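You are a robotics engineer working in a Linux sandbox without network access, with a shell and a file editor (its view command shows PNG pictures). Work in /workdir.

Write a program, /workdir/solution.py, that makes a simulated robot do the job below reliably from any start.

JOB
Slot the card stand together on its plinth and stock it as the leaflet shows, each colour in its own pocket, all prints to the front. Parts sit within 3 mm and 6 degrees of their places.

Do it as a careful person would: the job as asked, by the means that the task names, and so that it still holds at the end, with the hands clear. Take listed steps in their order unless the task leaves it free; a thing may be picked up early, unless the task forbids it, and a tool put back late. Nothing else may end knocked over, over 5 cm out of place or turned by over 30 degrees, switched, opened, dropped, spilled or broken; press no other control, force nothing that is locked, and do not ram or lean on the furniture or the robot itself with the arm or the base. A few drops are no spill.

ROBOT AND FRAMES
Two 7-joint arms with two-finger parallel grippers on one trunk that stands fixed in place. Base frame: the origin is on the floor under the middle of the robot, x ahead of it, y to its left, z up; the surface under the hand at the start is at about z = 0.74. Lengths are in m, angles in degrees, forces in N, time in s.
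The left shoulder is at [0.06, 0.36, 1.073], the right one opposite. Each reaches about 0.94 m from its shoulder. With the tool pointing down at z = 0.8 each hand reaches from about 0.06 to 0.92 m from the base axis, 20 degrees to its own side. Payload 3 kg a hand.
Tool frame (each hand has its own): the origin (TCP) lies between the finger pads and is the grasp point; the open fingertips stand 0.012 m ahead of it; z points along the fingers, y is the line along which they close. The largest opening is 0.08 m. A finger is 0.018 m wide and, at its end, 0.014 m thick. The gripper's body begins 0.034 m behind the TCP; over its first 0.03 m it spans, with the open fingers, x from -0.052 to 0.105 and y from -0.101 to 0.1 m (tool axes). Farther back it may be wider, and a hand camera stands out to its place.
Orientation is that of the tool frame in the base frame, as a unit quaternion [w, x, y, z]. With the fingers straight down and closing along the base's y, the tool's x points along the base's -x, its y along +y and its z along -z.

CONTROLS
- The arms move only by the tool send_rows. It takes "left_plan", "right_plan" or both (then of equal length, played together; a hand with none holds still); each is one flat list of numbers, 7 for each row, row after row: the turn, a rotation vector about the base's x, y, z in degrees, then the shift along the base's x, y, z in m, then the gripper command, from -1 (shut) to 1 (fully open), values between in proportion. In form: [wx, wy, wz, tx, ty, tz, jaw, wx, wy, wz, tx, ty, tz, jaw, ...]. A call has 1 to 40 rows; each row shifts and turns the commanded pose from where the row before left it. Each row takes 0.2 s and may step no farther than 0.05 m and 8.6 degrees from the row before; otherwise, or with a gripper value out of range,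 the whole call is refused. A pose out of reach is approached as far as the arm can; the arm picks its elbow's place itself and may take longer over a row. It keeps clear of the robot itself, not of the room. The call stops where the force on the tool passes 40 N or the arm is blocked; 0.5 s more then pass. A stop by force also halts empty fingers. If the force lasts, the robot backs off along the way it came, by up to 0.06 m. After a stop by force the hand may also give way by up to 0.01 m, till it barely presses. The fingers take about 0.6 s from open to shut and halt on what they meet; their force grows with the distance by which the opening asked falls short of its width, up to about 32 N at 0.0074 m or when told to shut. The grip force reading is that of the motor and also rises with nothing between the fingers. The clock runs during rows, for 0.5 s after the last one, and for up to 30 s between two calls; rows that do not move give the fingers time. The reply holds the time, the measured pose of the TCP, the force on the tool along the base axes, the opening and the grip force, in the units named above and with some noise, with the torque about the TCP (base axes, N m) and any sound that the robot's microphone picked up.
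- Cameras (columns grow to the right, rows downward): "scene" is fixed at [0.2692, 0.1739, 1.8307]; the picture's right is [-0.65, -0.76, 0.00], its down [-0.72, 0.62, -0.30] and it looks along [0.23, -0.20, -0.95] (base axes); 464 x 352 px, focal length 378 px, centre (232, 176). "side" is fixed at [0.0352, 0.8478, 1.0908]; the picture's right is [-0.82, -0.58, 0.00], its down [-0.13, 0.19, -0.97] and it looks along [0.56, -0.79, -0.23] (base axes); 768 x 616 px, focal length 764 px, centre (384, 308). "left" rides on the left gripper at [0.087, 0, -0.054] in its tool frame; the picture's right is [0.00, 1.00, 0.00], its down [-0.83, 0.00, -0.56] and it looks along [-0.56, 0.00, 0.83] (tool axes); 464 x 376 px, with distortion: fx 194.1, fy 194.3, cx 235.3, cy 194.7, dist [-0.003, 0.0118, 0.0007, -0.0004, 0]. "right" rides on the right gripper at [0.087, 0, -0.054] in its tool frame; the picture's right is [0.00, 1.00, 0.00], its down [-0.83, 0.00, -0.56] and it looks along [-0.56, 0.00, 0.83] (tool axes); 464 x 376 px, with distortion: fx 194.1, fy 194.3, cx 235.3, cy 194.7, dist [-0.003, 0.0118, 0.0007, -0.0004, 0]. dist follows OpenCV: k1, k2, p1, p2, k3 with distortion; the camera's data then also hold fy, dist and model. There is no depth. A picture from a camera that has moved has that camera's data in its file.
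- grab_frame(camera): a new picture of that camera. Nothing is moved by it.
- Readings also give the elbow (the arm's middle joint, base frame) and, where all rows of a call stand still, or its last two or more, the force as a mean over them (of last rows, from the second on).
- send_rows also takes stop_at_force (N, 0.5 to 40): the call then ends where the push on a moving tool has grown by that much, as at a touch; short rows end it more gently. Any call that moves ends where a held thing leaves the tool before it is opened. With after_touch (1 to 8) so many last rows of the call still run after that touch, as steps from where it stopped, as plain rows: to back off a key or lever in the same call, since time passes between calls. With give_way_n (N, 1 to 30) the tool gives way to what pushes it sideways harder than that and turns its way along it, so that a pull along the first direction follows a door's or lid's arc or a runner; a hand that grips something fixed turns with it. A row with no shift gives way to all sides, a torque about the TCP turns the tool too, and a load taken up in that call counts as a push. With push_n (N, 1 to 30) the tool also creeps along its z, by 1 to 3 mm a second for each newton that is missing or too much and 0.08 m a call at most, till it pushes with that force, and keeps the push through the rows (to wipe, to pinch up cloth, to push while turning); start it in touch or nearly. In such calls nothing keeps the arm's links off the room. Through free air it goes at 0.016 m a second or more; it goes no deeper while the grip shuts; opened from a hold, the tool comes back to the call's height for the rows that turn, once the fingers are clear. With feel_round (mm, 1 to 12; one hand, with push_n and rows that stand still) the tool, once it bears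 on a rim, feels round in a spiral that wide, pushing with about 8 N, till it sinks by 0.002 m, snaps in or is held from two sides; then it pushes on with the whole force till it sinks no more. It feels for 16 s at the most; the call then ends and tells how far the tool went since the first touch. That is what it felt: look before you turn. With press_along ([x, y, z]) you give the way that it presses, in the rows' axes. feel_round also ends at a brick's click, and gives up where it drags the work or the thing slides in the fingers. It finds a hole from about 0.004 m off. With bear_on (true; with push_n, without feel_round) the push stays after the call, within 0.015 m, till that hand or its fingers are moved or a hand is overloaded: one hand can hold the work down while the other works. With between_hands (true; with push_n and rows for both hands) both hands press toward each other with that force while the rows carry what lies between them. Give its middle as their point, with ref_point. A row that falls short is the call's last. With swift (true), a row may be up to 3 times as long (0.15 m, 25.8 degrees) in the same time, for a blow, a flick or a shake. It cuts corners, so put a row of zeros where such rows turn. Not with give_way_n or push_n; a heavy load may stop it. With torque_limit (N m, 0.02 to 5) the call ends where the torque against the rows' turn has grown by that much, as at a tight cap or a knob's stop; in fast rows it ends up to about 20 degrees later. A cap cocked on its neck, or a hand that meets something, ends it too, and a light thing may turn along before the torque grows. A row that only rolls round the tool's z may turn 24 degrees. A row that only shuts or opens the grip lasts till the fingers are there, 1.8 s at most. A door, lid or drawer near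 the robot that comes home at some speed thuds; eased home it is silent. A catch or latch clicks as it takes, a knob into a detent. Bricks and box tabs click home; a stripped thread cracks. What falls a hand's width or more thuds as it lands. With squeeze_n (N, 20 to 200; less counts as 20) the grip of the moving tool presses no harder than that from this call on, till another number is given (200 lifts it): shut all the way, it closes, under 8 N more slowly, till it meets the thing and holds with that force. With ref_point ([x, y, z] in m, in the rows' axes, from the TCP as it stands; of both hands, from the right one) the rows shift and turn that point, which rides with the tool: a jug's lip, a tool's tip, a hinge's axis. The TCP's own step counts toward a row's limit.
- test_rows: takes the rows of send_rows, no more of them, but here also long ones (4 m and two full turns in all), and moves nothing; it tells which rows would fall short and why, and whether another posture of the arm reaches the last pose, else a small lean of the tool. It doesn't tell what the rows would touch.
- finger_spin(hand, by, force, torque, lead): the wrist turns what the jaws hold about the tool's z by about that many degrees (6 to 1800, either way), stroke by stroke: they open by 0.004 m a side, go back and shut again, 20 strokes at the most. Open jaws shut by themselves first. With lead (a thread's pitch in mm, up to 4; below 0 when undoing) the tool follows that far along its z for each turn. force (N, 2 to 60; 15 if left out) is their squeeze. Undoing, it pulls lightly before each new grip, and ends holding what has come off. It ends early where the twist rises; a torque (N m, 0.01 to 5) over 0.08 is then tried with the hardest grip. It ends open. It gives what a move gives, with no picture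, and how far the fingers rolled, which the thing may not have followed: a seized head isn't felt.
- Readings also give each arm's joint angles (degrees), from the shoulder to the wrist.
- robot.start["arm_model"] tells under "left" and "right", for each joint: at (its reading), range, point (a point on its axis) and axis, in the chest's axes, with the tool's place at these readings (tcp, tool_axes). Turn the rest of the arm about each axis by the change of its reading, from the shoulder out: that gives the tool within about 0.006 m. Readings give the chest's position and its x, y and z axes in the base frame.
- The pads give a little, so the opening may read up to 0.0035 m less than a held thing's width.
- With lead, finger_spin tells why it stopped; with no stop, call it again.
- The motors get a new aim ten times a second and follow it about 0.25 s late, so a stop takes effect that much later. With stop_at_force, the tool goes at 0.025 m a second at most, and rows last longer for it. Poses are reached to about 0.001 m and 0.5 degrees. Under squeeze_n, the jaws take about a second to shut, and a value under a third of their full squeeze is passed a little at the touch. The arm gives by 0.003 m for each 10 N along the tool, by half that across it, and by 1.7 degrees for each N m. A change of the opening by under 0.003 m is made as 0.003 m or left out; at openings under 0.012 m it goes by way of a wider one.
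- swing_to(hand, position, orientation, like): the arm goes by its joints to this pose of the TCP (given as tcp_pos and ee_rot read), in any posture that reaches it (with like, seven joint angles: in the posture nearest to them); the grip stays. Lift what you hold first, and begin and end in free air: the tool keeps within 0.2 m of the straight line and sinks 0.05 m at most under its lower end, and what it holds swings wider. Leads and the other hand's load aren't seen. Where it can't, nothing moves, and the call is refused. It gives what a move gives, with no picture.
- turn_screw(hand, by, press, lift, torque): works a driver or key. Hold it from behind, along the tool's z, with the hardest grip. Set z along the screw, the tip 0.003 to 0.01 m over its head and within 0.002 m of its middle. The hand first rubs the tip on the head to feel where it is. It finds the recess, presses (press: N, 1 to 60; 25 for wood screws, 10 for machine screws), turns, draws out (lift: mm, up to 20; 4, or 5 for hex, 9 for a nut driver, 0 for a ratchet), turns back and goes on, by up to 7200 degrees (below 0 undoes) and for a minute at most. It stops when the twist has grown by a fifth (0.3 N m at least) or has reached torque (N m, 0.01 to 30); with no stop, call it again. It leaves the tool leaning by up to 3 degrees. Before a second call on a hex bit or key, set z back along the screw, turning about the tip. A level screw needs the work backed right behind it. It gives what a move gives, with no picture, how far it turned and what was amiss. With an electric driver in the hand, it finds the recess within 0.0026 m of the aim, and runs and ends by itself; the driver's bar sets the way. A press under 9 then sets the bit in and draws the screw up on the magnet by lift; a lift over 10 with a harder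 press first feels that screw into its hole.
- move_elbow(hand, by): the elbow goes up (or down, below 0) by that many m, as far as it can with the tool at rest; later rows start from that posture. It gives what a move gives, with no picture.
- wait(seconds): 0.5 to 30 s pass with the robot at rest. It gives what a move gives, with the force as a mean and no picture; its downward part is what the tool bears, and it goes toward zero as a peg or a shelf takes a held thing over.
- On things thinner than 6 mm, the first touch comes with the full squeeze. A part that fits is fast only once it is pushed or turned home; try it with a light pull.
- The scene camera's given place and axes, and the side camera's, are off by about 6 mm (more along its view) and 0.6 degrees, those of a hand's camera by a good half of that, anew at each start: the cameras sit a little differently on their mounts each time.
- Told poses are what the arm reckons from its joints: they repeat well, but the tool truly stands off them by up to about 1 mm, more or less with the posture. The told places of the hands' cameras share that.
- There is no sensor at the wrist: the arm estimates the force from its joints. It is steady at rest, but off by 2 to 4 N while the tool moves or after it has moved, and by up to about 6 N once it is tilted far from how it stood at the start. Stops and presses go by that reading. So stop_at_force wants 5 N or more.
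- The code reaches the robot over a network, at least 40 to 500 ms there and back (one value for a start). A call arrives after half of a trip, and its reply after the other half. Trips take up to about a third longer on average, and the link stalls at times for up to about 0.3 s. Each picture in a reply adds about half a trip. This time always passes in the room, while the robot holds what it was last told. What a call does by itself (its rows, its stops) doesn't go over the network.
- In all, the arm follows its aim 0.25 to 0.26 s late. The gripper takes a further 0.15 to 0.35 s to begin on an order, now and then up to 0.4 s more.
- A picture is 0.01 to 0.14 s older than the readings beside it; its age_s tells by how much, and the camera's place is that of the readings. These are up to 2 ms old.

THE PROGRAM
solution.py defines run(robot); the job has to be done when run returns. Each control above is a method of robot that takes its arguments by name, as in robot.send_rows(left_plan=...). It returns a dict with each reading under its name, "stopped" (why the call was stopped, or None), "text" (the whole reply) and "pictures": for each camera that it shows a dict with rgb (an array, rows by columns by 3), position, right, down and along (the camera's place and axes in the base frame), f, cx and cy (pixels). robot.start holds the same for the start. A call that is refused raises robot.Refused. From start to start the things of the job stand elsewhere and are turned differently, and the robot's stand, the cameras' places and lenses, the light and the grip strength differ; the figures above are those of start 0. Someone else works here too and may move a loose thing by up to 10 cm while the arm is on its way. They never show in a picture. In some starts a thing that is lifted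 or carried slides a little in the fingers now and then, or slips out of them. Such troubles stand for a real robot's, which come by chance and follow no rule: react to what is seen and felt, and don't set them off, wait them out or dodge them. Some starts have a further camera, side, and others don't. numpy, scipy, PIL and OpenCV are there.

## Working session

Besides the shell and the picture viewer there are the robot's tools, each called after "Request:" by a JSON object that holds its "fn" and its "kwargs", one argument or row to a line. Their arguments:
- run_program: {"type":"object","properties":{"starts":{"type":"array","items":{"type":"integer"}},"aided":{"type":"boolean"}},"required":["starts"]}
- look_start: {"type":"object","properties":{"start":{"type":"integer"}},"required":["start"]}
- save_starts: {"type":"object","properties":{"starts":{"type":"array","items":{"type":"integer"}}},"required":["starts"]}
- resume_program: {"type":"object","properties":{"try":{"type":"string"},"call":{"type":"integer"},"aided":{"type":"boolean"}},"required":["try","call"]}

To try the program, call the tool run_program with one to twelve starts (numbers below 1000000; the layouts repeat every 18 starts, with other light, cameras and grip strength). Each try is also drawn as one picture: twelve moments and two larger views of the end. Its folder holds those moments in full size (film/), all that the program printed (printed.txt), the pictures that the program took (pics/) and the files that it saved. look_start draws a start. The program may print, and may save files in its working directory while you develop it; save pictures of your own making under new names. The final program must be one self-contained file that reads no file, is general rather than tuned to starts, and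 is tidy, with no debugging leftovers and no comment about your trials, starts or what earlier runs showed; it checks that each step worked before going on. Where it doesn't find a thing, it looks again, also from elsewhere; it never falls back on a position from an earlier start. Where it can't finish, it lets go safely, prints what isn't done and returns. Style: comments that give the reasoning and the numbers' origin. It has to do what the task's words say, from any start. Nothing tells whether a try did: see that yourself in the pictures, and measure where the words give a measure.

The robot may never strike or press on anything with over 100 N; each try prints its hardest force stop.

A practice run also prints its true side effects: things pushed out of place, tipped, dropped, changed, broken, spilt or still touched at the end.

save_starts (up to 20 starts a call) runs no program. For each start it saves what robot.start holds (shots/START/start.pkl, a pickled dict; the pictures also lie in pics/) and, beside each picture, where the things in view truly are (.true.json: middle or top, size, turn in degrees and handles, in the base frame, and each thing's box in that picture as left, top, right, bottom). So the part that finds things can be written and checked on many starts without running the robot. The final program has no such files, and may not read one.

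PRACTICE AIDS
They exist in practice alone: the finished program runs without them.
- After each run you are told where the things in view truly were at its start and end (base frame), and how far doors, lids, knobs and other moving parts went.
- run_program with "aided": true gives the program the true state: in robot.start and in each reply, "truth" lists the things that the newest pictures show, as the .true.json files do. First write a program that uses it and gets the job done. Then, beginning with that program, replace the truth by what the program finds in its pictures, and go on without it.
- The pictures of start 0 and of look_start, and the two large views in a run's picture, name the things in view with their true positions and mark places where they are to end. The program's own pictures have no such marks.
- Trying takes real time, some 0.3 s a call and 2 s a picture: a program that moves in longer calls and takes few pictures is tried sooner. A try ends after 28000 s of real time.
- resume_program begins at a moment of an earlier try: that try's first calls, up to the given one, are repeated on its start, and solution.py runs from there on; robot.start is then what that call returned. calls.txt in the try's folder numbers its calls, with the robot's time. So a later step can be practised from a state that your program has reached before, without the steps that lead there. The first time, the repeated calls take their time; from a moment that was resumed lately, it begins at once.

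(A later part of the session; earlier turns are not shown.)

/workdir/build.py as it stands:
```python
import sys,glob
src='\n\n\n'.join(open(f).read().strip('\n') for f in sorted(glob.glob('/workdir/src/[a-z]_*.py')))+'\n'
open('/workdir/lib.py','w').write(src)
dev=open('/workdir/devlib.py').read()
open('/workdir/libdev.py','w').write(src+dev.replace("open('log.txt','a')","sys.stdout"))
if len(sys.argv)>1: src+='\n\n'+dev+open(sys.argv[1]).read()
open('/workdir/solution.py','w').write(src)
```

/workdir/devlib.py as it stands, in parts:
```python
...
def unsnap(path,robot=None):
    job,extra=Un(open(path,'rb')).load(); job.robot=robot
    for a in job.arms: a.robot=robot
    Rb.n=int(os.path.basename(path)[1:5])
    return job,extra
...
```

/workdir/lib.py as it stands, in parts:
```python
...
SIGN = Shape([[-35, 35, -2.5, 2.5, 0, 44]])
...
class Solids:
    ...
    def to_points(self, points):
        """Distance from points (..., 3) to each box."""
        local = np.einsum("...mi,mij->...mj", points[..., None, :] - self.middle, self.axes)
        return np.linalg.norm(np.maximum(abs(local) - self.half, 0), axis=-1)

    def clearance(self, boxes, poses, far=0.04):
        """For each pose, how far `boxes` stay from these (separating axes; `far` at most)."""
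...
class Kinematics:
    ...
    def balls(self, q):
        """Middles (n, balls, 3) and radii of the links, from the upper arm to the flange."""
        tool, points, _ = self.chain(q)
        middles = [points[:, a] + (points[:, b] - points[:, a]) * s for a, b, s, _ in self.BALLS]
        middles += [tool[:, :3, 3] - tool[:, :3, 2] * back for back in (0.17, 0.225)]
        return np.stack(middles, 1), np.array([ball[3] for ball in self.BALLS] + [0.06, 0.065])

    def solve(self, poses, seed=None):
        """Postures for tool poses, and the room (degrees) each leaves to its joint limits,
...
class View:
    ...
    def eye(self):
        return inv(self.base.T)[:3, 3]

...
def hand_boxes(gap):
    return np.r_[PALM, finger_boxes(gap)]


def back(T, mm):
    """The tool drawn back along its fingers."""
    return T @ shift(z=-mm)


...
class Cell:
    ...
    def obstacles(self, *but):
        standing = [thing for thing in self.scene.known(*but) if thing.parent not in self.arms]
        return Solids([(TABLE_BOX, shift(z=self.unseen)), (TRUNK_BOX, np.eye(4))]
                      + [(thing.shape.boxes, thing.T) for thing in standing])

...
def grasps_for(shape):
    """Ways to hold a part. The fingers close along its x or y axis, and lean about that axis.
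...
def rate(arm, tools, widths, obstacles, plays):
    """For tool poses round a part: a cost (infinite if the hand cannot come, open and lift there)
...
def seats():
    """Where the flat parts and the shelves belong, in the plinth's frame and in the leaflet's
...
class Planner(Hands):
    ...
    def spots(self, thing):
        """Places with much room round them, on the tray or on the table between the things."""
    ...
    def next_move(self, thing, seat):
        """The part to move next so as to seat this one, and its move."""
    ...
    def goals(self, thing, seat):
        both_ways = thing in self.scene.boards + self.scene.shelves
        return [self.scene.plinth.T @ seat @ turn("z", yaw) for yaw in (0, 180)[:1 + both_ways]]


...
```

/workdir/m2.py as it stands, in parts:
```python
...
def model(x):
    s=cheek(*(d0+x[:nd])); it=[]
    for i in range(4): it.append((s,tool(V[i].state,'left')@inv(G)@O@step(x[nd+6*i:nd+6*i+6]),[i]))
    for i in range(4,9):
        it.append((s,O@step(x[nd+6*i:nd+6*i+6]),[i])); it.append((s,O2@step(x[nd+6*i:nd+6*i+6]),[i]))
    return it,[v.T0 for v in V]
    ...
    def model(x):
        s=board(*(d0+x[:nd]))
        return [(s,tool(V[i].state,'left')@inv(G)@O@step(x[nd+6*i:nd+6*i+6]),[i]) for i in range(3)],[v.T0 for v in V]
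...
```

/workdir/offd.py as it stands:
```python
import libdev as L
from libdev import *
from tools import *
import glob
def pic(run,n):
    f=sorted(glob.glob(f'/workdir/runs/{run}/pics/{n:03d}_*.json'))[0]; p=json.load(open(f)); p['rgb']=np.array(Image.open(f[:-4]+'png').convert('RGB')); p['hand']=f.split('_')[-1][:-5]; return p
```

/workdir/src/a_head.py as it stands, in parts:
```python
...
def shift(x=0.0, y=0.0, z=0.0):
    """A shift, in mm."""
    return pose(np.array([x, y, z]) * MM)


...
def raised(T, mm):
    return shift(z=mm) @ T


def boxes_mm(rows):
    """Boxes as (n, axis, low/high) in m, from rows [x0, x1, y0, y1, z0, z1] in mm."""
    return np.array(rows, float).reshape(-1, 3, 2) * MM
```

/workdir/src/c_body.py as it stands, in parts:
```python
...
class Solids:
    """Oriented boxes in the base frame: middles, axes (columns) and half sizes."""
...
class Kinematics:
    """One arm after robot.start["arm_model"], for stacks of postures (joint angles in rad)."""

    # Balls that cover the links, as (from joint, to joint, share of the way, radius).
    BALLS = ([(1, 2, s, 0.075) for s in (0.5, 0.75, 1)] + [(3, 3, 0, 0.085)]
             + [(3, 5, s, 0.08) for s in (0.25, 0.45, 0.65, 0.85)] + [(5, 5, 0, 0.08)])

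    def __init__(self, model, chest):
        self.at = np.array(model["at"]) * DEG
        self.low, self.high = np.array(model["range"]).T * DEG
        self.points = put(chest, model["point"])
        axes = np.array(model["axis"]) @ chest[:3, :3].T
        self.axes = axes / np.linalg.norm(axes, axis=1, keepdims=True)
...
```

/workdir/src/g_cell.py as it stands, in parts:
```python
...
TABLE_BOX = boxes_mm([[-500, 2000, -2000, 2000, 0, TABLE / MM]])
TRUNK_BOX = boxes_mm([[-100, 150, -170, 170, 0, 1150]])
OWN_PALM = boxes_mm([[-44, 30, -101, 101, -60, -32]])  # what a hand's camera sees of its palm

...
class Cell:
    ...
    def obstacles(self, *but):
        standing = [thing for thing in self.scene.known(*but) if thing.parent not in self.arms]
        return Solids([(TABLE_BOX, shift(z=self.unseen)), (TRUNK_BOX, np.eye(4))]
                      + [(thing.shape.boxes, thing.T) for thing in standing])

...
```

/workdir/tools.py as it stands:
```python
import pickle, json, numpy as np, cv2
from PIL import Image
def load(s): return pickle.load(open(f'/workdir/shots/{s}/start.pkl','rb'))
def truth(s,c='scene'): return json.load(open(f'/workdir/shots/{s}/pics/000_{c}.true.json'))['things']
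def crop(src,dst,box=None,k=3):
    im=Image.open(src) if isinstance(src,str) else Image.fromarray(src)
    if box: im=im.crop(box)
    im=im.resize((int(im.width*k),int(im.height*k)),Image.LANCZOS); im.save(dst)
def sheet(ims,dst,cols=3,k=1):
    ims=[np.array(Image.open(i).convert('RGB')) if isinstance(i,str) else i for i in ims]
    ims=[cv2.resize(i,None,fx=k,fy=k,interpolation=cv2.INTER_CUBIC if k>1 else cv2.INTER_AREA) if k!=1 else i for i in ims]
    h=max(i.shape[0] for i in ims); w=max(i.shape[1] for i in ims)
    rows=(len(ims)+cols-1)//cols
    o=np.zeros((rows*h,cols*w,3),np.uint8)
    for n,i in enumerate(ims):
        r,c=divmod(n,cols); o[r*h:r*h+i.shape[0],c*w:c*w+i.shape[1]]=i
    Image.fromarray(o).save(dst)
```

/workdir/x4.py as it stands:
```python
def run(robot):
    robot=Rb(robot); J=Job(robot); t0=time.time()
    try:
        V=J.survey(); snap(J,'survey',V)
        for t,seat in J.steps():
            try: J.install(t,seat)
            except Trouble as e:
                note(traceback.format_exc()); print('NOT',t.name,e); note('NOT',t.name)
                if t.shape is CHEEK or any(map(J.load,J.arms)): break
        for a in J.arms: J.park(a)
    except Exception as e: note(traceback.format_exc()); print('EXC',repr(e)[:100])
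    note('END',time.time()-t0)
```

```bash
cd /workdir; cat > t2.py <<'E'
from offd import *
J,_=unsnap('runs/016_start7/s0441_adv_pricesign.pkl'); S=J.scene; t=S.sign; G=J.goals(t,seats()[9])[0]; ob=J.obstacles(t,S.packs[4])
gs=grasps_for(SIGN); H=np.array([g.T for g in gs]); W=np.array([g.width for g in gs])
for arm in J.arms:
  a=rate(arm,t.T@H,W,ob,(18,10,6))[0]; b=rate(arm,G@H,W,ob,(10,6))[0]
  for g,x,y in zip(gs,a,b):
    T=G@g.T; c=ob.clearance(hand_boxes(76),[T])[0]*1e3
    if c>1:
        q,re=arm.model.solve(T); r2=[arm.model.solve(s,q)[1][0] for s in (back(T,50),raised(T,60))]
        bl,rad=arm.model.balls(q)
        print(arm.name,round(np.degrees(np.arctan2(g.T[1,2],-g.T[2,2]))),round(44-g.T[2,3]*1e3),int(g.T[0,1]),round(c,1),re,np.array(r2),np.array([x,y]),((ob.to_points(bl).min(2)-rad)*1e3).round())
E
python t2.py
```

```text
left 25 10 -1 4.5 [18.86] [18.97 21.27] [inf inf] [[ 41.  59. 112.  67. -17. -47. -13.  22.  48.  79.  78.]]
left 35 10 -1 8.0 [9.04] [13.4  16.26] [inf inf] [[ 18.  26.  78.  28. -52. -80. -48.  -9.  20.  80.  44.]]
left 35 10 1 6.7 [9.01] [13.42 16.25] [inf inf] [[ 16.  22.  74.  25. -53. -80. -46.  -5.  26.  80.  44.]]
left 45 10 1 8.2 [34.38] [26.97 30.24] [inf inf] [[ 75. 100. 151.  96.  28.   5.  28.  56.  76.  58.  15.]]
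left 25 6 -1 4.4 [19.33] [18.92 21.27] [inf inf] [[ 43.  61. 114.  69. -13. -47. -11.  24.  51.  82.  78.]]
left 35 6 -1 12.0 [9.46] [13.95 16.81] [inf inf] [[ 20.  28.  80.  31. -48. -80. -49.  -9.  21.  80.  44.]]
left 35 6 1 8.4 [9.39] [13.95 16.79] [inf inf] [[ 17.  23.  75.  28. -50. -80. -46.  -4.  28.  80.  44.]]
left 45 6 1 12.2 [33.97] [26.62 29.92] [inf inf] [[ 78. 104. 155. 100.  31.   7.  29.  56.  76.  58.  15.]]
left 25 2 -1 6.4 [19.82] [18.95 21.38] [inf inf] [[ 44.  63. 115.  72. -10. -46.  -9.  27.  54.  85.  78.]]
left 35 2 -1 14.2 [9.88] [14.51 17.37] [inf inf] [[ 21.  29.  81.  34. -45. -80. -49.  -8.  22.  80.  44.]]
left 35 2 1 11.6 [9.78] [14.49 17.33] [inf inf] [[ 19.  25.  76.  30. -47. -80. -46.  -3.  29.  80.  44.]]
left 45 2 -1 2.1 [-1.] [-1. -1.] [inf inf] [[123. 154. 204. 155.  90.  60.  62.  69.  74.  58.  16.]]
left 45 2 1 13.7 [33.65] [26.33 29.65] [inf inf] [[ 80. 107. 157. 103.  33.   7.  29.  56.  76.  58.  15.]]
right 25 10 -1 4.5 [22.04] [21.   23.55] [inf inf] [[ 42.  60. 113.  68. -10. -48.  -9.  31.  60.  79.  78.]]
right 35 10 -1 8.0 [24.82] [24.7  27.84] [inf inf] [[ 19.  23.  71.  26. -46. -80. -58. -10.  25.  80.  44.]]
right 35 10 1 6.7 [39.72] [35.02 35.52] [ inf 1.19] [[ 72.  95. 145.  89.  28.  11.  36.  63.  84.  80.  44.]]
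right 45 10 1 8.2 [40.04] [35.72 35.96] [inf inf] [[ 66.  89. 139.  83.  15.  -7.  15.  39.  57.  58.  15.]]
right 25 6 -1 4.4 [21.53] [20.39 22.98] [inf inf] [[ 45.  63. 116.  72.  -6. -46.  -8.  31.  61.  82.  78.]]
right 35 6 -1 12.0 [24.38] [24.24 27.39] [inf inf] [[ 21.  25.  74.  30. -42. -80. -58. -10.  26.  80.  44.]]
right 35 6 1 8.4 [39.4] [34.77 35.29] [inf 1.1] [[ 73.  98. 147.  92.  30.  11.  35.  63.  83.  80.  44.]]
right 45 6 1 12.2 [39.73] [35.46 35.73] [inf inf] [[ 68.  91. 141.  85.  17.  -7.  14.  39.  57.  58.  15.]]
right 25 2 -1 6.4 [20.9] [19.67 22.33] [inf inf] [[ 47.  67. 119.  75.  -2. -44.  -7.  32.  62.  85.  78.]]
right 35 2 -1 14.2 [23.73] [23.56 26.71] [inf inf] [[ 23.  28.  77.  33. -38. -80. -57.  -9.  27.  80.  44.]]
right 35 2 1 11.6 [39.09] [34.53 35.08] [inf  1.] [[ 75. 100. 150.  94.  31.  11.  34.  62.  83.  80.  44.]]
right 45 2 -1 2.1 [-1.] [-1. -1.] [inf inf] [[ 52.  73. 126.  78.   2. -38.  -6.  29.  55.  58.  15.]]
right 45 2 1 13.7 [39.43] [35.21 35.52] [inf inf] [[ 70.  94. 144.  88.  19.  -7.  14.  38.  56.  58.  15.]]
```

View /workdir/runs/015_start0/film/01_18s.png

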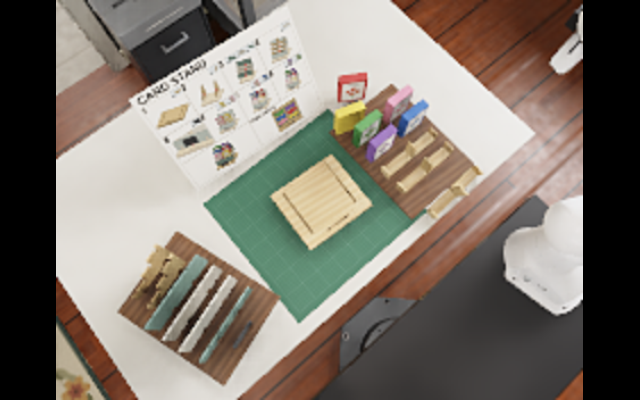

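```bash
cd /workdir; cat > ed.py <<'E'
def sub(p,*pairs):
    p='/workdir/'+p; s=open(p).read()
    for a,b in pairs:
        assert a in s,(p,a[:60]); s=s.replace(a,b)
    open(p,'w').write(s)
def cut(p,a,b,new):
    p='/workdir/'+p; s=open(p).read(); i=s.index(a); j=s.index(b,i) if b else len(s); open(p,'w').write(s[:i]+new+s[j:])
E
python - <<'E'
from ed import *
sub('src/g_cell.py',("TRUNK_BOX = boxes_mm([[-100, 150, -170, 170, 0, 1150]])\n",""),
("""        return Solids([(TABLE_BOX, shift(z=self.unseen)), (TRUNK_BOX, np.eye(4))]
                      + [(thing.shape.boxes, thing.T) for thing in standing])""",
"""        return Solids([(TABLE_BOX, shift(z=self.unseen))] + [(thing.shape.boxes, thing.T) for thing in standing])"""))
sub('src/c_body.py',("for s in (0.5, 0.75, 1)]","for s in (0, 0.5, 0.75, 1)]"))
E
python build.py x4.py; python t2.py | cut -c1-90;  cat > t3.py <<'E'
from offd import *
import time
L.note=lambda *a:None
for f,name,k in (('016_start7/s0441_adv_pricesign','sign',9),('016_start7/s0360_adv_shelf2','shelf 2',8)):
    J,_=unsnap(f'runs/{f}.pkl'); S=J.scene; t=next(t for t in S.things if name in t.name); t0=time.time()
    try: m,mv=J.next_move(t,seats()[k]); print(m.name,mv.cost,mv.arm.name,mv.goal[:3,3],time.time()-t0,J.spots(m))
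    except Trouble as e: print(e)
E
python t3.py
```

```text
left 25 10 -1 4.5 [18.86] [18.97 21.27] [ inf 1.42] [[258. 390. 455. 521. 477. 393. 319. 2
left 35 10 -1 8.0 [9.04] [13.4  16.26] [ inf 1.61] [[258. 373. 430. 488. 438. 358. 291. 22
left 35 10 1 6.7 [9.01] [13.42 16.25] [ inf 1.68] [[258. 371. 427. 484. 435. 357. 290. 224
left 45 10 1 8.2 [34.38] [26.97 30.24] [ inf 1.33] [[258. 402. 475. 547. 479. 393. 317. 24
left 25 6 -1 4.4 [19.33] [18.92 21.27] [ inf 1.43] [[258. 390. 457. 523. 479. 397. 322. 24
left 35 6 -1 12.0 [9.46] [13.95 16.81] [ inf 1.45] [[258. 374. 432. 490. 441. 362. 294. 22
left 35 6 1 8.4 [9.39] [13.95 16.79] [ inf 1.57] [[258. 371. 428. 485. 438. 360. 294. 228.
left 45 6 1 12.2 [33.97] [26.62 29.92] [ inf 1.21] [[258. 403. 476. 549. 481. 396. 320. 24
left 25 2 -1 6.4 [19.82] [18.95 21.38] [ inf 1.23] [[258. 391. 458. 524. 482. 400. 325. 25
left 35 2 -1 14.2 [9.88] [14.51 17.37] [ inf 1.43] [[258. 375. 433. 491. 444. 365. 298. 23
left 35 2 1 11.6 [9.78] [14.49 17.33] [ inf 1.44] [[258. 372. 429. 486. 440. 363. 298. 232
left 45 2 -1 2.1 [-1.] [-1. -1.] [inf inf] [[258. 393. 458. 520. 441. 360. 296. 236. 170. 
left 45 2 1 13.7 [33.65] [26.33 29.65] [ inf 1.21] [[258. 404. 477. 550. 484. 399. 323. 24
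right 25 10 -1 4.5 [22.04] [21.   23.55] [0.9  1.39] [[258. 390. 456. 522. 473. 386. 313. 
right 35 10 -1 8.0 [24.82] [24.7  27.84] [1.16 1.19] [[258. 370. 426. 481. 436. 364. 303. 
right 35 10 1 6.7 [39.72] [35.02 35.52] [0.94 1.19] [[258. 400. 471. 511. 435. 351. 283. 2
right 45 10 1 8.2 [40.04] [35.72 35.96] [1.11 1.27] [[258. 399. 469. 510. 437. 356. 291. 2
right 25 6 -1 4.4 [21.53] [20.39 22.98] [0.9  1.41] [[258. 391. 458. 525. 475. 388. 315. 2
right 35 6 -1 12.0 [24.38] [24.24 27.39] [1.16 1.07] [[258. 371. 428. 484. 440. 368. 306. 
right 35 6 1 8.4 [39.4] [34.77 35.29] [0.93 1.1 ] [[258. 401. 472. 514. 438. 354. 285. 222
right 45 6 1 12.2 [39.73] [35.46 35.73] [1.1  1.16] [[258. 399. 470. 513. 439. 358. 294. 2
right 25 2 -1 6.4 [20.9] [19.67 22.33] [0.9  1.21] [[258. 393. 460. 527. 477. 390. 317. 24
right 35 2 -1 14.2 [23.73] [23.56 26.71] [1.16 1.07] [[258. 372. 430. 487. 443. 372. 311. 
right 35 2 1 11.6 [39.09] [34.53 35.08] [0.93 1.  ] [[258. 402. 474. 517. 441. 357. 288. 2
right 45 2 -1 2.1 [-1.] [-1. -1.] [1.55  inf] [[258. 395. 464. 533. 469. 385. 317. 248. 17
right 45 2 1 13.7 [39.43] [35.21 35.52] [1.1  1.16] [[258. 400. 471. 516. 442. 361. 297. 2
blue pack 1.4009032437558524 right [ 0.44 -0.24  0.8 ] 7.734161376953125 [array([ 0.35, -0.36,  0.75]), array([ 0.35, -0.27,  0.75]), array([ 0.44, -0.33,  0.75]), array([ 0.44, -0.24,  0.75])]
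shelf 2 1.7322721621674408 left [ 0.5  -0.01  0.84] 0.17889642715454102 [array([ 0.32, -0.31,  0.75]), array([ 0.32, -0.22,  0.75]), array([ 0.38, -0.39,  0.75]), array([0.59, 0.17, 0.74])]
```

Request:
{"fn": "run_program", "kwargs": {
  "starts": [0,2,3,4,5,8,9,10,11,12,13,14]
}}

```text
start 0: the program ran to its end; ended at 0 s after 0 calls; force stops 0; side effects: none; picture: runs/017_start0/film.png
truly, at the start (base frame, m): card stand plinth middle [0.516, -0.044, 0.748], turned -94.0 degrees; price sign middle [0.38, 0.315, 0.77], turned -72.0 degrees; low cross board middle [0.423, 0.329, 0.777], turned -72.0 degrees; cross board middle [0.466, 0.342, 0.792], turned -72.0 degrees; cross board middle [0.509, 0.356, 0.792], turned -72.0 degrees; tall cross board middle [0.552, 0.37, 0.797], turned -72.0 degrees; stepped cheek middle [0.595, 0.384, 0.802], turned -72.0 degrees; stepped cheek middle [0.637, 0.398, 0.802], turned -72.0 degrees; pocket shelf middle [0.3, -0.325, 0.773], turned -87.0 degrees; pocket shelf middle [0.404, -0.31, 0.778], turned -90.0 degrees; pocket shelf middle [0.463, -0.31, 0.778], turned -90.0 degrees; note card pack middle [0.578, -0.366, 0.798], turned -90.0 degrees; note card pack middle [0.632, -0.24, 0.798], turned 72.0 degrees; note card pack middle [0.522, -0.366, 0.798], turned -90.0 degrees; note card pack middle [0.7, -0.311, 0.79], turned -121.0 degrees; note card pack middle [0.578, -0.254, 0.798], turned -90.0 degrees
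truly, at the end (base frame, m): card stand plinth middle [0.516, -0.044, 0.748], turned -94.0 degrees; price sign middle [0.38, 0.315, 0.77], turned -72.0 degrees; low cross board middle [0.423, 0.329, 0.777], turned -72.0 degrees; cross board middle [0.466, 0.342, 0.792], turned -72.0 degrees; cross board middle [0.509, 0.356, 0.792], turned -72.0 degrees; tall cross board middle [0.552, 0.37, 0.797], turned -72.0 degrees; stepped cheek middle [0.595, 0.384, 0.802], turned -72.0 degrees; stepped cheek middle [0.637, 0.398, 0.802], turned -72.0 degrees; pocket shelf middle [0.3, -0.325, 0.773], turned -87.0 degrees; pocket shelf middle [0.404, -0.31, 0.778], turned -90.0 degrees; pocket shelf middle [0.463, -0.31, 0.778], turned -90.0 degrees; note card pack middle [0.578, -0.366, 0.798], turned -90.0 degrees; note card pack middle [0.632, -0.24, 0.798], turned 72.0 degrees; note card pack middle [0.522, -0.366, 0.798], turned -90.0 degrees; note card pack middle [0.7, -0.311, 0.79], turned -121.0 degrees; note card pack middle [0.578, -0.254, 0.798], turned -90.0 degrees
EXC NoWay('there is no free way for the left hand')

start 2: the program ran to its end; ended at 0 s after 0 calls; force stops 0; side effects: none; picture: runs/017_start2/film.png
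truly, at the start (base frame, m): card stand plinth middle [0.618, -0.04, 0.748], turned -95.0 degrees; price sign middle [0.48, 0.283, 0.77], turned -70.0 degrees; low cross board middle [0.522, 0.298, 0.777], turned -70.0 degrees; cross board middle [0.564, 0.314, 0.792], turned -70.0 degrees; cross board middle [0.607, 0.329, 0.792], turned -70.0 degrees; tall cross board middle [0.649, 0.344, 0.797], turned -70.0 degrees; stepped cheek middle [0.691, 0.359, 0.802], turned -70.0 degrees; stepped cheek middle [0.734, 0.374, 0.802], turned -70.0 degrees; pocket shelf middle [0.455, -0.375, 0.778], turned -86.0 degrees; pocket shelf middle [0.504, -0.31, 0.778], turned -90.0 degrees; pocket shelf middle [0.572, -0.337, 0.778], turned -94.0 degrees; note card pack middle [0.796, -0.441, 0.79], turned -54.0 degrees; note card pack middle [0.804, -0.347, 0.79], turned 29.0 degrees; note card pack middle [0.622, -0.366, 0.798], turned -90.0 degrees; note card pack middle [0.813, -0.219, 0.768], turned 50.0 degrees; note card pack middle [0.678, -0.254, 0.798], turned -90.0 degrees
truly, at the end (base frame, m): card stand plinth middle [0.618, -0.04, 0.748], turned -95.0 degrees; price sign middle [0.48, 0.283, 0.77], turned -70.0 degrees; low cross board middle [0.522, 0.298, 0.777], turned -70.0 degrees; cross board middle [0.564, 0.314, 0.792], turned -70.0 degrees; cross board middle [0.607, 0.329, 0.792], turned -70.0 degrees; tall cross board middle [0.649, 0.344, 0.797], turned -70.0 degrees; stepped cheek middle [0.691, 0.359, 0.802], turned -70.0 degrees; stepped cheek middle [0.734, 0.374, 0.802], turned -70.0 degrees; pocket shelf middle [0.455, -0.375, 0.778], turned -86.0 degrees; pocket shelf middle [0.504, -0.31, 0.778], turned -90.0 degrees; pocket shelf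 middle [0.572, -0.337, 0.778], turned -94.0 degrees; note card pack middle [0.796, -0.441, 0.79], turned -54.0 degrees; note card pack middle [0.804, -0.347, 0.79], turned 29.0 degrees; note card pack middle [0.622, -0.366, 0.798], turned -90.0 degrees; note card pack middle [0.813, -0.219, 0.768], turned 50.0 degrees; note card pack middle [0.678, -0.254, 0.798], turned -90.0 degrees
EXC NoWay('there is no free way for the left hand')

start 3: the program ran to its end; ended at 0 s after 0 calls; force stops 0; side effects: none; picture: runs/017_start3/film.png
truly, at the start (base frame, m): card stand plinth middle [0.464, -0.015, 0.748], turned -95.0 degrees; price sign middle [0.314, 0.242, 0.77], turned -82.0 degrees; low cross board middle [0.359, 0.248, 0.777], turned -82.0 degrees; cross board middle [0.403, 0.255, 0.792], turned -82.0 degrees; cross board middle [0.448, 0.262, 0.792], turned -82.0 degrees; tall cross board middle [0.492, 0.268, 0.797], turned -82.0 degrees; stepped cheek middle [0.537, 0.275, 0.802], turned -82.0 degrees; stepped cheek middle [0.581, 0.282, 0.802], turned -82.0 degrees; pocket shelf middle [0.295, -0.31, 0.778], turned -90.0 degrees; pocket shelf middle [0.354, -0.31, 0.778], turned -90.0 degrees; pocket shelf middle [0.413, -0.31, 0.778], turned -90.0 degrees; note card pack middle [0.537, -0.418, 0.798], turned 167.0 degrees; note card pack middle [0.533, -0.144, 0.766], turned 51.0 degrees; note card pack middle [0.472, -0.366, 0.798], turned -90.0 degrees; note card pack middle [0.654, -0.356, 0.79], turned -17.0 degrees; note card pack middle [0.528, -0.254, 0.798], turned -90.0 degrees
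truly, at the end (base frame, m): card stand plinth middle [0.464, -0.015, 0.748], turned -95.0 degrees; price sign middle [0.314, 0.242, 0.77], turned -82.0 degrees; low cross board middle [0.359, 0.248, 0.777], turned -82.0 degrees; cross board middle [0.403, 0.255, 0.792], turned -82.0 degrees; cross board middle [0.448, 0.262, 0.792], turned -82.0 degrees; tall cross board middle [0.492, 0.268, 0.797], turned -82.0 degrees; stepped cheek middle [0.537, 0.275, 0.802], turned -82.0 degrees; stepped cheek middle [0.581, 0.282, 0.802], turned -82.0 degrees; pocket shelf middle [0.295, -0.31, 0.778], turned -90.0 degrees; pocket shelf middle [0.354, -0.31, 0.778], turned -90.0 degrees; pocket shelf middle [0.413, -0.31, 0.778], turned -90.0 degrees; note card pack middle [0.537, -0.418, 0.798], turned 167.0 degrees; note card pack middle [0.533, -0.144, 0.766], turned 51.0 degrees; note card pack middle [0.472, -0.366, 0.798], turned -90.0 degrees; note card pack middle [0.654, -0.356, 0.79], turned -17.0 degrees; note card pack middle [0.528, -0.254, 0.798], turned -90.0 degrees
EXC NoWay('there is no free way for the left hand')

start 4: the program ran to its end; ended at 0 s after 0 calls; force stops 0; side effects: none; picture: runs/017_start4/film.png
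truly, at the start (base frame, m): card stand plinth middle [0.472, -0.012, 0.748], turned -88.0 degrees; price sign middle [0.31, 0.23, 0.77], turned -78.0 degrees; low cross board middle [0.354, 0.239, 0.777], turned -78.0 degrees; cross board middle [0.398, 0.248, 0.792], turned -78.0 degrees; cross board middle [0.442, 0.258, 0.792], turned -78.0 degrees; tall cross board middle [0.486, 0.267, 0.797], turned -78.0 degrees; stepped cheek middle [0.53, 0.276, 0.802], turned -78.0 degrees; stepped cheek middle [0.574, 0.285, 0.802], turned -78.0 degrees; pocket shelf middle [0.293, -0.37, 0.778], turned 79.0 degrees; pocket shelf middle [0.359, -0.321, 0.778], turned -90.0 degrees; pocket shelf middle [0.418, -0.322, 0.778], turned -90.0 degrees; note card pack middle [0.615, -0.512, 0.752], turned -136.0 degrees; note card pack middle [0.678, -0.275, 0.752], turned 70.0 degrees; note card pack middle [0.476, -0.378, 0.798], turned -90.0 degrees; note card pack middle [0.675, -0.382, 0.752], turned 69.0 degrees; note card pack middle [0.53, -0.204, 0.798], turned 104.0 degrees
truly, at the end (base frame, m): card stand plinth middle [0.472, -0.012, 0.748], turned -88.0 degrees; price sign middle [0.31, 0.23, 0.77], turned -78.0 degrees; low cross board middle [0.354, 0.239, 0.777], turned -78.0 degrees; cross board middle [0.398, 0.248, 0.792], turned -78.0 degrees; cross board middle [0.442, 0.258, 0.792], turned -78.0 degrees; tall cross board middle [0.486, 0.267, 0.797], turned -78.0 degrees; stepped cheek middle [0.53, 0.276, 0.802], turned -78.0 degrees; stepped cheek middle [0.574, 0.285, 0.802], turned -78.0 degrees; pocket shelf middle [0.293, -0.37, 0.778], turned 79.0 degrees; pocket shelf middle [0.359, -0.321, 0.778], turned -90.0 degrees; pocket shelf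 middle [0.418, -0.322, 0.778], turned -90.0 degrees; note card pack middle [0.615, -0.512, 0.752], turned -136.0 degrees; note card pack middle [0.678, -0.275, 0.752], turned 70.0 degrees; note card pack middle [0.476, -0.378, 0.798], turned -90.0 degrees; note card pack middle [0.675, -0.382, 0.752], turned 69.0 degrees; note card pack middle [0.53, -0.204, 0.798], turned 104.0 degrees
EXC NoWay('there is no free way for the left hand')

start 5: the program ran to its end; ended at 0 s after 0 calls; force stops 0; side effects: none; picture: runs/017_start5/film.png
truly, at the start (base frame, m): card stand plinth middle [0.457, -0.013, 0.748], turned -92.0 degrees; price sign middle [0.316, 0.361, 0.77], turned -100.0 degrees; low cross board middle [0.36, 0.353, 0.777], turned -100.0 degrees; cross board middle [0.404, 0.346, 0.792], turned -100.0 degrees; cross board middle [0.449, 0.338, 0.792], turned -100.0 degrees; tall cross board middle [0.493, 0.33, 0.797], turned -100.0 degrees; stepped cheek middle [0.537, 0.322, 0.802], turned -100.0 degrees; stepped cheek middle [0.582, 0.314, 0.802], turned -100.0 degrees; pocket shelf middle [0.295, -0.26, 0.778], turned -90.0 degrees; pocket shelf middle [0.354, -0.26, 0.778], turned -90.0 degrees; pocket shelf middle [0.413, -0.26, 0.778], turned -90.0 degrees; note card pack middle [0.543, -0.445, 0.752], turned -151.0 degrees; note card pack middle [0.568, -0.195, 0.798], turned 90.0 degrees; note card pack middle [0.395, -0.415, 0.79], turned 42.0 degrees; note card pack middle [0.652, -0.329, 0.79], turned 127.0 degrees; note card pack middle [0.528, -0.204, 0.798], turned -90.0 degrees
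truly, at the end (base frame, m): card stand plinth middle [0.457, -0.013, 0.748], turned -92.0 degrees; price sign middle [0.316, 0.361, 0.77], turned -100.0 degrees; low cross board middle [0.36, 0.353, 0.777], turned -100.0 degrees; cross board middle [0.404, 0.346, 0.792], turned -100.0 degrees; cross board middle [0.449, 0.338, 0.792], turned -100.0 degrees; tall cross board middle [0.493, 0.33, 0.797], turned -100.0 degrees; stepped cheek middle [0.537, 0.322, 0.802], turned -100.0 degrees; stepped cheek middle [0.582, 0.314, 0.802], turned -100.0 degrees; pocket shelf middle [0.295, -0.26, 0.778], turned -90.0 degrees; pocket shelf middle [0.354, -0.26, 0.778], turned -90.0 degrees; pocket shelf middle [0.413, -0.26, 0.778], turned -90.0 degrees; note card pack middle [0.543, -0.445, 0.752], turned -151.0 degrees; note card pack middle [0.568, -0.195, 0.798], turned 90.0 degrees; note card pack middle [0.395, -0.415, 0.79], turned 42.0 degrees; note card pack middle [0.652, -0.329, 0.79], turned 127.0 degrees; note card pack middle [0.528, -0.204, 0.798], turned -90.0 degrees
EXC NoWay('there is no free way for the left hand')

start 8: the program ran to its end; ended at 0 s after 0 calls; force stops 0; side effects: none; picture: runs/017_start8/film.png
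truly, at the start (base frame, m): card stand plinth middle [0.457, 0.035, 0.748], turned -95.0 degrees; price sign middle [0.324, 0.374, 0.77], turned -91.0 degrees; low cross board middle [0.369, 0.373, 0.777], turned -91.0 degrees; cross board middle [0.414, 0.372, 0.792], turned -91.0 degrees; cross board middle [0.459, 0.371, 0.792], turned -91.0 degrees; tall cross board middle [0.504, 0.369, 0.797], turned -91.0 degrees; stepped cheek middle [0.549, 0.368, 0.802], turned -91.0 degrees; stepped cheek middle [0.594, 0.367, 0.802], turned -91.0 degrees; pocket shelf middle [0.288, -0.308, 0.778], turned -89.0 degrees; pocket shelf middle [0.354, -0.26, 0.778], turned -90.0 degrees; pocket shelf middle [0.417, -0.24, 0.778], turned -79.0 degrees; note card pack middle [0.547, -0.447, 0.79], turned -71.0 degrees; note card pack middle [0.67, -0.212, 0.752], turned 98.0 degrees; note card pack middle [0.472, -0.316, 0.798], turned -90.0 degrees; note card pack middle [0.551, -0.111, 0.79], turned 180.0 degrees; note card pack middle [0.528, -0.204, 0.798], turned -90.0 degrees
truly, at the end (base frame, m): card stand plinth middle [0.457, 0.035, 0.748], turned -95.0 degrees; price sign middle [0.324, 0.374, 0.77], turned -91.0 degrees; low cross board middle [0.369, 0.373, 0.777], turned -91.0 degrees; cross board middle [0.414, 0.372, 0.792], turned -91.0 degrees; cross board middle [0.459, 0.371, 0.792], turned -91.0 degrees; tall cross board middle [0.504, 0.369, 0.797], turned -91.0 degrees; stepped cheek middle [0.549, 0.368, 0.802], turned -91.0 degrees; stepped cheek middle [0.594, 0.367, 0.802], turned -91.0 degrees; pocket shelf middle [0.288, -0.308, 0.778], turned -89.0 degrees; pocket shelf middle [0.354, -0.26, 0.778], turned -90.0 degrees; pocket shelf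 middle [0.417, -0.24, 0.778], turned -79.0 degrees; note card pack middle [0.547, -0.447, 0.79], turned -71.0 degrees; note card pack middle [0.67, -0.212, 0.752], turned 98.0 degrees; note card pack middle [0.472, -0.316, 0.798], turned -90.0 degrees; note card pack middle [0.551, -0.111, 0.79], turned 180.0 degrees; note card pack middle [0.528, -0.204, 0.798], turned -90.0 degrees
EXC NoWay('there is no free way for the left hand')

start 9: the program ran to its end; ended at 0 s after 0 calls; force stops 0; side effects: none; picture: runs/017_start9/film.png
truly, at the start (base frame, m): card stand plinth middle [0.514, 0.102, 0.748], turned -87.0 degrees; price sign middle [0.358, 0.397, 0.77], turned -99.0 degrees; low cross board middle [0.403, 0.39, 0.777], turned -99.0 degrees; cross board middle [0.447, 0.383, 0.792], turned -99.0 degrees; cross board middle [0.492, 0.376, 0.792], turned -99.0 degrees; tall cross board middle [0.536, 0.369, 0.797], turned -99.0 degrees; stepped cheek middle [0.581, 0.362, 0.802], turned -99.0 degrees; stepped cheek middle [0.625, 0.356, 0.802], turned -99.0 degrees; pocket shelf middle [0.329, -0.284, 0.778], turned 105.0 degrees; pocket shelf middle [0.404, -0.26, 0.778], turned -90.0 degrees; pocket shelf middle [0.463, -0.26, 0.778], turned -90.0 degrees; note card pack middle [0.552, -0.443, 0.79], turned -148.0 degrees; note card pack middle [0.642, -0.18, 0.798], turned 139.0 degrees; note card pack middle [0.522, -0.316, 0.798], turned -90.0 degrees; note card pack middle [0.653, -0.297, 0.798], turned 14.0 degrees; note card pack middle [0.578, -0.204, 0.798], turned -90.0 degrees
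truly, at the end (base frame, m): card stand plinth middle [0.514, 0.102, 0.748], turned -87.0 degrees; price sign middle [0.358, 0.397, 0.77], turned -99.0 degrees; low cross board middle [0.403, 0.39, 0.777], turned -99.0 degrees; cross board middle [0.447, 0.383, 0.792], turned -99.0 degrees; cross board middle [0.492, 0.376, 0.792], turned -99.0 degrees; tall cross board middle [0.536, 0.369, 0.797], turned -99.0 degrees; stepped cheek middle [0.581, 0.362, 0.802], turned -99.0 degrees; stepped cheek middle [0.625, 0.356, 0.802], turned -99.0 degrees; pocket shelf middle [0.329, -0.284, 0.778], turned 105.0 degrees; pocket shelf middle [0.404, -0.26, 0.778], turned -90.0 degrees; pocket shelf middle [0.463, -0.26, 0.778], turned -90.0 degrees; note card pack middle [0.552, -0.443, 0.79], turned -148.0 degrees; note card pack middle [0.642, -0.18, 0.798], turned 139.0 degrees; note card pack middle [0.522, -0.316, 0.798], turned -90.0 degrees; note card pack middle [0.653, -0.297, 0.798], turned 14.0 degrees; note card pack middle [0.578, -0.204, 0.798], turned -90.0 degrees
EXC NoWay('there is no free way for the left hand')

start 10: the program ran to its end; ended at 0 s after 0 calls; force stops 0; side effects: none; picture: runs/017_start10/film.png
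truly, at the start (base frame, m): card stand plinth middle [0.508, 0.081, 0.748], turned -93.0 degrees; price sign middle [0.382, 0.449, 0.77], turned -100.0 degrees; low cross board middle [0.427, 0.441, 0.777], turned -100.0 degrees; cross board middle [0.471, 0.434, 0.792], turned -100.0 degrees; cross board middle [0.515, 0.426, 0.792], turned -100.0 degrees; tall cross board middle [0.56, 0.419, 0.797], turned -100.0 degrees; stepped cheek middle [0.604, 0.411, 0.802], turned -100.0 degrees; stepped cheek middle [0.648, 0.404, 0.802], turned -100.0 degrees; pocket shelf middle [0.319, -0.251, 0.777], turned -106.0 degrees; pocket shelf middle [0.404, -0.21, 0.778], turned -90.0 degrees; pocket shelf middle [0.463, -0.21, 0.778], turned -90.0 degrees; note card pack middle [0.579, -0.221, 0.798], turned -107.0 degrees; note card pack middle [0.619, -0.06, 0.79], turned 4.0 degrees; note card pack middle [0.522, -0.266, 0.798], turned -90.0 degrees; note card pack middle [0.704, -0.221, 0.756], turned 142.0 degrees; note card pack middle [0.592, -0.132, 0.798], turned -153.0 degrees
truly, at the end (base frame, m): card stand plinth middle [0.508, 0.081, 0.748], turned -93.0 degrees; price sign middle [0.382, 0.449, 0.77], turned -100.0 degrees; low cross board middle [0.427, 0.441, 0.777], turned -100.0 degrees; cross board middle [0.471, 0.434, 0.792], turned -100.0 degrees; cross board middle [0.515, 0.426, 0.792], turned -100.0 degrees; tall cross board middle [0.56, 0.419, 0.797], turned -100.0 degrees; stepped cheek middle [0.604, 0.411, 0.802], turned -100.0 degrees; stepped cheek middle [0.648, 0.404, 0.802], turned -100.0 degrees; pocket shelf middle [0.319, -0.251, 0.777], turned -106.0 degrees; pocket shelf middle [0.404, -0.21, 0.778], turned -90.0 degrees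; pocket shelf middle [0.463, -0.21, 0.778], turned -90.0 degrees; note card pack middle [0.579, -0.221, 0.798], turned -107.0 degrees; note card pack middle [0.619, -0.06, 0.79], turned 4.0 degrees; note card pack middle [0.522, -0.266, 0.798], turned -90.0 degrees; note card pack middle [0.704, -0.221, 0.756], turned 142.0 degrees; note card pack middle [0.592, -0.132, 0.798], turned -153.0 degrees
EXC NoWay('there is no free way for the left hand')

start 11: the program ran to its end; ended at 0 s after 0 calls; force stops 0; side effects: none; picture: runs/017_start11/film.png
truly, at the start (base frame, m): card stand plinth middle [0.508, 0.077, 0.748], turned -92.0 degrees; price sign middle [0.371, 0.397, 0.77], turned -105.0 degrees; low cross board middle [0.415, 0.385, 0.777], turned -105.0 degrees; cross board middle [0.458, 0.374, 0.792], turned -105.0 degrees; cross board middle [0.502, 0.362, 0.792], turned -105.0 degrees; tall cross board middle [0.545, 0.35, 0.797], turned -105.0 degrees; stepped cheek middle [0.589, 0.339, 0.802], turned -105.0 degrees; stepped cheek middle [0.632, 0.327, 0.802], turned -105.0 degrees; pocket shelf middle [0.345, -0.21, 0.778], turned -90.0 degrees; pocket shelf middle [0.404, -0.21, 0.778], turned -90.0 degrees; pocket shelf middle [0.463, -0.21, 0.778], turned -90.0 degrees; note card pack middle [0.555, -0.375, 0.765], turned -55.0 degrees; note card pack middle [0.641, -0.176, 0.798], turned 122.0 degrees; note card pack middle [0.457, -0.4, 0.752], turned 163.0 degrees; note card pack middle [0.77, -0.279, 0.79], turned -70.0 degrees; note card pack middle [0.578, -0.154, 0.798], turned -90.0 degrees
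truly, at the end (base frame, m): card stand plinth middle [0.508, 0.077, 0.748], turned -92.0 degrees; price sign middle [0.371, 0.397, 0.77], turned -105.0 degrees; low cross board middle [0.415, 0.385, 0.777], turned -105.0 degrees; cross board middle [0.458, 0.374, 0.792], turned -105.0 degrees; cross board middle [0.502, 0.362, 0.792], turned -105.0 degrees; tall cross board middle [0.545, 0.35, 0.797], turned -105.0 degrees; stepped cheek middle [0.589, 0.339, 0.802], turned -105.0 degrees; stepped cheek middle [0.632, 0.327, 0.802], turned -105.0 degrees; pocket shelf middle [0.345, -0.21, 0.778], turned -90.0 degrees; pocket shelf middle [0.404, -0.21, 0.778], turned -90.0 degrees; pocket shelf middle [0.463, -0.21, 0.778], turned -90.0 degrees; note card pack middle [0.555, -0.375, 0.765], turned -55.0 degrees; note card pack middle [0.641, -0.176, 0.798], turned 122.0 degrees; note card pack middle [0.457, -0.4, 0.752], turned 163.0 degrees; note card pack middle [0.77, -0.279, 0.79], turned -70.0 degrees; note card pack middle [0.578, -0.154, 0.798], turned -90.0 degrees
EXC NoWay('there is no free way for the left hand')

start 12: the program ran to its end; ended at 0 s after 0 calls; force stops 0; side effects: none; picture: runs/017_start12/film.png
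truly, at the start (base frame, m): card stand plinth middle [0.57, -0.022, 0.748], turned -84.0 degrees; price sign middle [0.435, 0.31, 0.77], turned -100.0 degrees; low cross board middle [0.479, 0.302, 0.777], turned -100.0 degrees; cross board middle [0.523, 0.294, 0.792], turned -100.0 degrees; cross board middle [0.568, 0.286, 0.792], turned -100.0 degrees; tall cross board middle [0.612, 0.278, 0.797], turned -100.0 degrees; stepped cheek middle [0.656, 0.27, 0.802], turned -100.0 degrees; stepped cheek middle [0.7, 0.263, 0.802], turned -100.0 degrees; pocket shelf middle [0.395, -0.31, 0.778], turned -90.0 degrees; pocket shelf middle [0.454, -0.31, 0.778], turned -90.0 degrees; pocket shelf middle [0.513, -0.31, 0.778], turned -90.0 degrees; note card pack middle [0.669, -0.458, 0.79], turned -157.0 degrees; note card pack middle [0.739, -0.328, 0.79], turned -100.0 degrees; note card pack middle [0.558, -0.473, 0.79], turned -146.0 degrees; note card pack middle [0.648, -0.355, 0.798], turned -131.0 degrees; note card pack middle [0.615, -0.132, 0.764], turned 7.0 degrees
truly, at the end (base frame, m): card stand plinth middle [0.57, -0.022, 0.748], turned -84.0 degrees; price sign middle [0.435, 0.31, 0.77], turned -100.0 degrees; low cross board middle [0.479, 0.302, 0.777], turned -100.0 degrees; cross board middle [0.523, 0.294, 0.792], turned -100.0 degrees; cross board middle [0.568, 0.286, 0.792], turned -100.0 degrees; tall cross board middle [0.612, 0.278, 0.797], turned -100.0 degrees; stepped cheek middle [0.656, 0.27, 0.802], turned -100.0 degrees; stepped cheek middle [0.7, 0.263, 0.802], turned -100.0 degrees; pocket shelf middle [0.395, -0.31, 0.778], turned -90.0 degrees; pocket shelf middle [0.454, -0.31, 0.778], turned -90.0 degrees; pocket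 shelf middle [0.513, -0.31, 0.778], turned -90.0 degrees; note card pack middle [0.669, -0.458, 0.79], turned -157.0 degrees; note card pack middle [0.739, -0.328, 0.79], turned -100.0 degrees; note card pack middle [0.558, -0.473, 0.79], turned -146.0 degrees; note card pack middle [0.648, -0.355, 0.798], turned -131.0 degrees; note card pack middle [0.615, -0.132, 0.764], turned 7.0 degrees
EXC NoWay('there is no free way for the left hand')

start 13: the program ran to its end; ended at 0 s after 0 calls; force stops 0; side effects: none; picture: runs/017_start13/film.png
truly, at the start (base frame, m): card stand plinth middle [0.516, 0.065, 0.748], turned -90.0 degrees; price sign middle [0.387, 0.319, 0.77], turned -77.0 degrees; low cross board middle [0.431, 0.329, 0.777], turned -77.0 degrees; cross board middle [0.475, 0.339, 0.792], turned -77.0 degrees; cross board middle [0.519, 0.349, 0.792], turned -77.0 degrees; tall cross board middle [0.563, 0.359, 0.797], turned -77.0 degrees; stepped cheek middle [0.607, 0.369, 0.802], turned -77.0 degrees; stepped cheek middle [0.65, 0.378, 0.802], turned -77.0 degrees; pocket shelf middle [0.304, -0.164, 0.774], turned -97.0 degrees; pocket shelf middle [0.404, -0.21, 0.778], turned -90.0 degrees; pocket shelf middle [0.463, -0.21, 0.778], turned -90.0 degrees; note card pack middle [0.598, -0.399, 0.752], turned -133.0 degrees; note card pack middle [0.701, -0.143, 0.768], turned -89.0 degrees; note card pack middle [0.522, -0.266, 0.798], turned -90.0 degrees; note card pack middle [0.733, -0.25, 0.79], turned 60.0 degrees; note card pack middle [0.578, -0.154, 0.798], turned -90.0 degrees
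truly, at the end (base frame, m): card stand plinth middle [0.516, 0.065, 0.748], turned -90.0 degrees; price sign middle [0.387, 0.319, 0.77], turned -77.0 degrees; low cross board middle [0.431, 0.329, 0.777], turned -77.0 degrees; cross board middle [0.475, 0.339, 0.792], turned -77.0 degrees; cross board middle [0.519, 0.349, 0.792], turned -77.0 degrees; tall cross board middle [0.563, 0.359, 0.797], turned -77.0 degrees; stepped cheek middle [0.607, 0.369, 0.802], turned -77.0 degrees; stepped cheek middle [0.65, 0.378, 0.802], turned -77.0 degrees; pocket shelf middle [0.304, -0.164, 0.774], turned -97.0 degrees; pocket shelf middle [0.404, -0.21, 0.778], turned -90.0 degrees; pocket shelf middle [0.463, -0.21, 0.778], turned -90.0 degrees; note card pack middle [0.598, -0.399, 0.752], turned -133.0 degrees; note card pack middle [0.701, -0.143, 0.768], turned -89.0 degrees; note card pack middle [0.522, -0.266, 0.798], turned -90.0 degrees; note card pack middle [0.733, -0.25, 0.79], turned 60.0 degrees; note card pack middle [0.578, -0.154, 0.798], turned -90.0 degrees
EXC NoWay('there is no free way for the left hand')

start 14: the program ran to its end; ended at 0 s after 0 calls; force stops 0; side effects: none; picture: runs/017_start14/film.png
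truly, at the start (base frame, m): card stand plinth middle [0.602, 0.127, 0.748], turned -89.0 degrees; price sign middle [0.461, 0.448, 0.77], turned -105.0 degrees; low cross board middle [0.504, 0.437, 0.777], turned -105.0 degrees; cross board middle [0.548, 0.425, 0.792], turned -105.0 degrees; cross board middle [0.591, 0.413, 0.792], turned -105.0 degrees; tall cross board middle [0.635, 0.401, 0.797], turned -105.0 degrees; stepped cheek middle [0.678, 0.389, 0.802], turned -105.0 degrees; stepped cheek middle [0.721, 0.377, 0.802], turned -105.0 degrees; pocket shelf middle [0.445, -0.21, 0.778], turned -90.0 degrees; pocket shelf middle [0.496, -0.255, 0.778], turned 88.0 degrees; pocket shelf middle [0.563, -0.21, 0.778], turned -90.0 degrees; note card pack middle [0.678, -0.266, 0.798], turned -90.0 degrees; note card pack middle [0.753, -0.095, 0.798], turned -170.0 degrees; note card pack middle [0.622, -0.266, 0.798], turned -90.0 degrees; note card pack middle [0.75, -0.223, 0.798], turned 110.0 degrees; note card pack middle [0.678, -0.154, 0.798], turned -90.0 degrees
truly, at the end (base frame, m): card stand plinth middle [0.602, 0.127, 0.748], turned -89.0 degrees; price sign middle [0.461, 0.448, 0.77], turned -105.0 degrees; low cross board middle [0.504, 0.437, 0.777], turned -105.0 degrees; cross board middle [0.548, 0.425, 0.792], turned -105.0 degrees; cross board middle [0.591, 0.413, 0.792], turned -105.0 degrees; tall cross board middle [0.635, 0.401, 0.797], turned -105.0 degrees; stepped cheek middle [0.678, 0.389, 0.802], turned -105.0 degrees; stepped cheek middle [0.721, 0.377, 0.802], turned -105.0 degrees; pocket shelf middle [0.445, -0.21, 0.778], turned -90.0 degrees; pocket shelf middle [0.496, -0.255, 0.778], turned 88.0 degrees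; pocket shelf middle [0.563, -0.21, 0.778], turned -90.0 degrees; note card pack middle [0.678, -0.266, 0.798], turned -90.0 degrees; note card pack middle [0.753, -0.095, 0.798], turned -170.0 degrees; note card pack middle [0.622, -0.266, 0.798], turned -90.0 degrees; note card pack middle [0.75, -0.223, 0.798], turned 110.0 degrees; note card pack middle [0.678, -0.154, 0.798], turned -90.0 degrees
EXC NoWay('there is no free way for the left hand')
```

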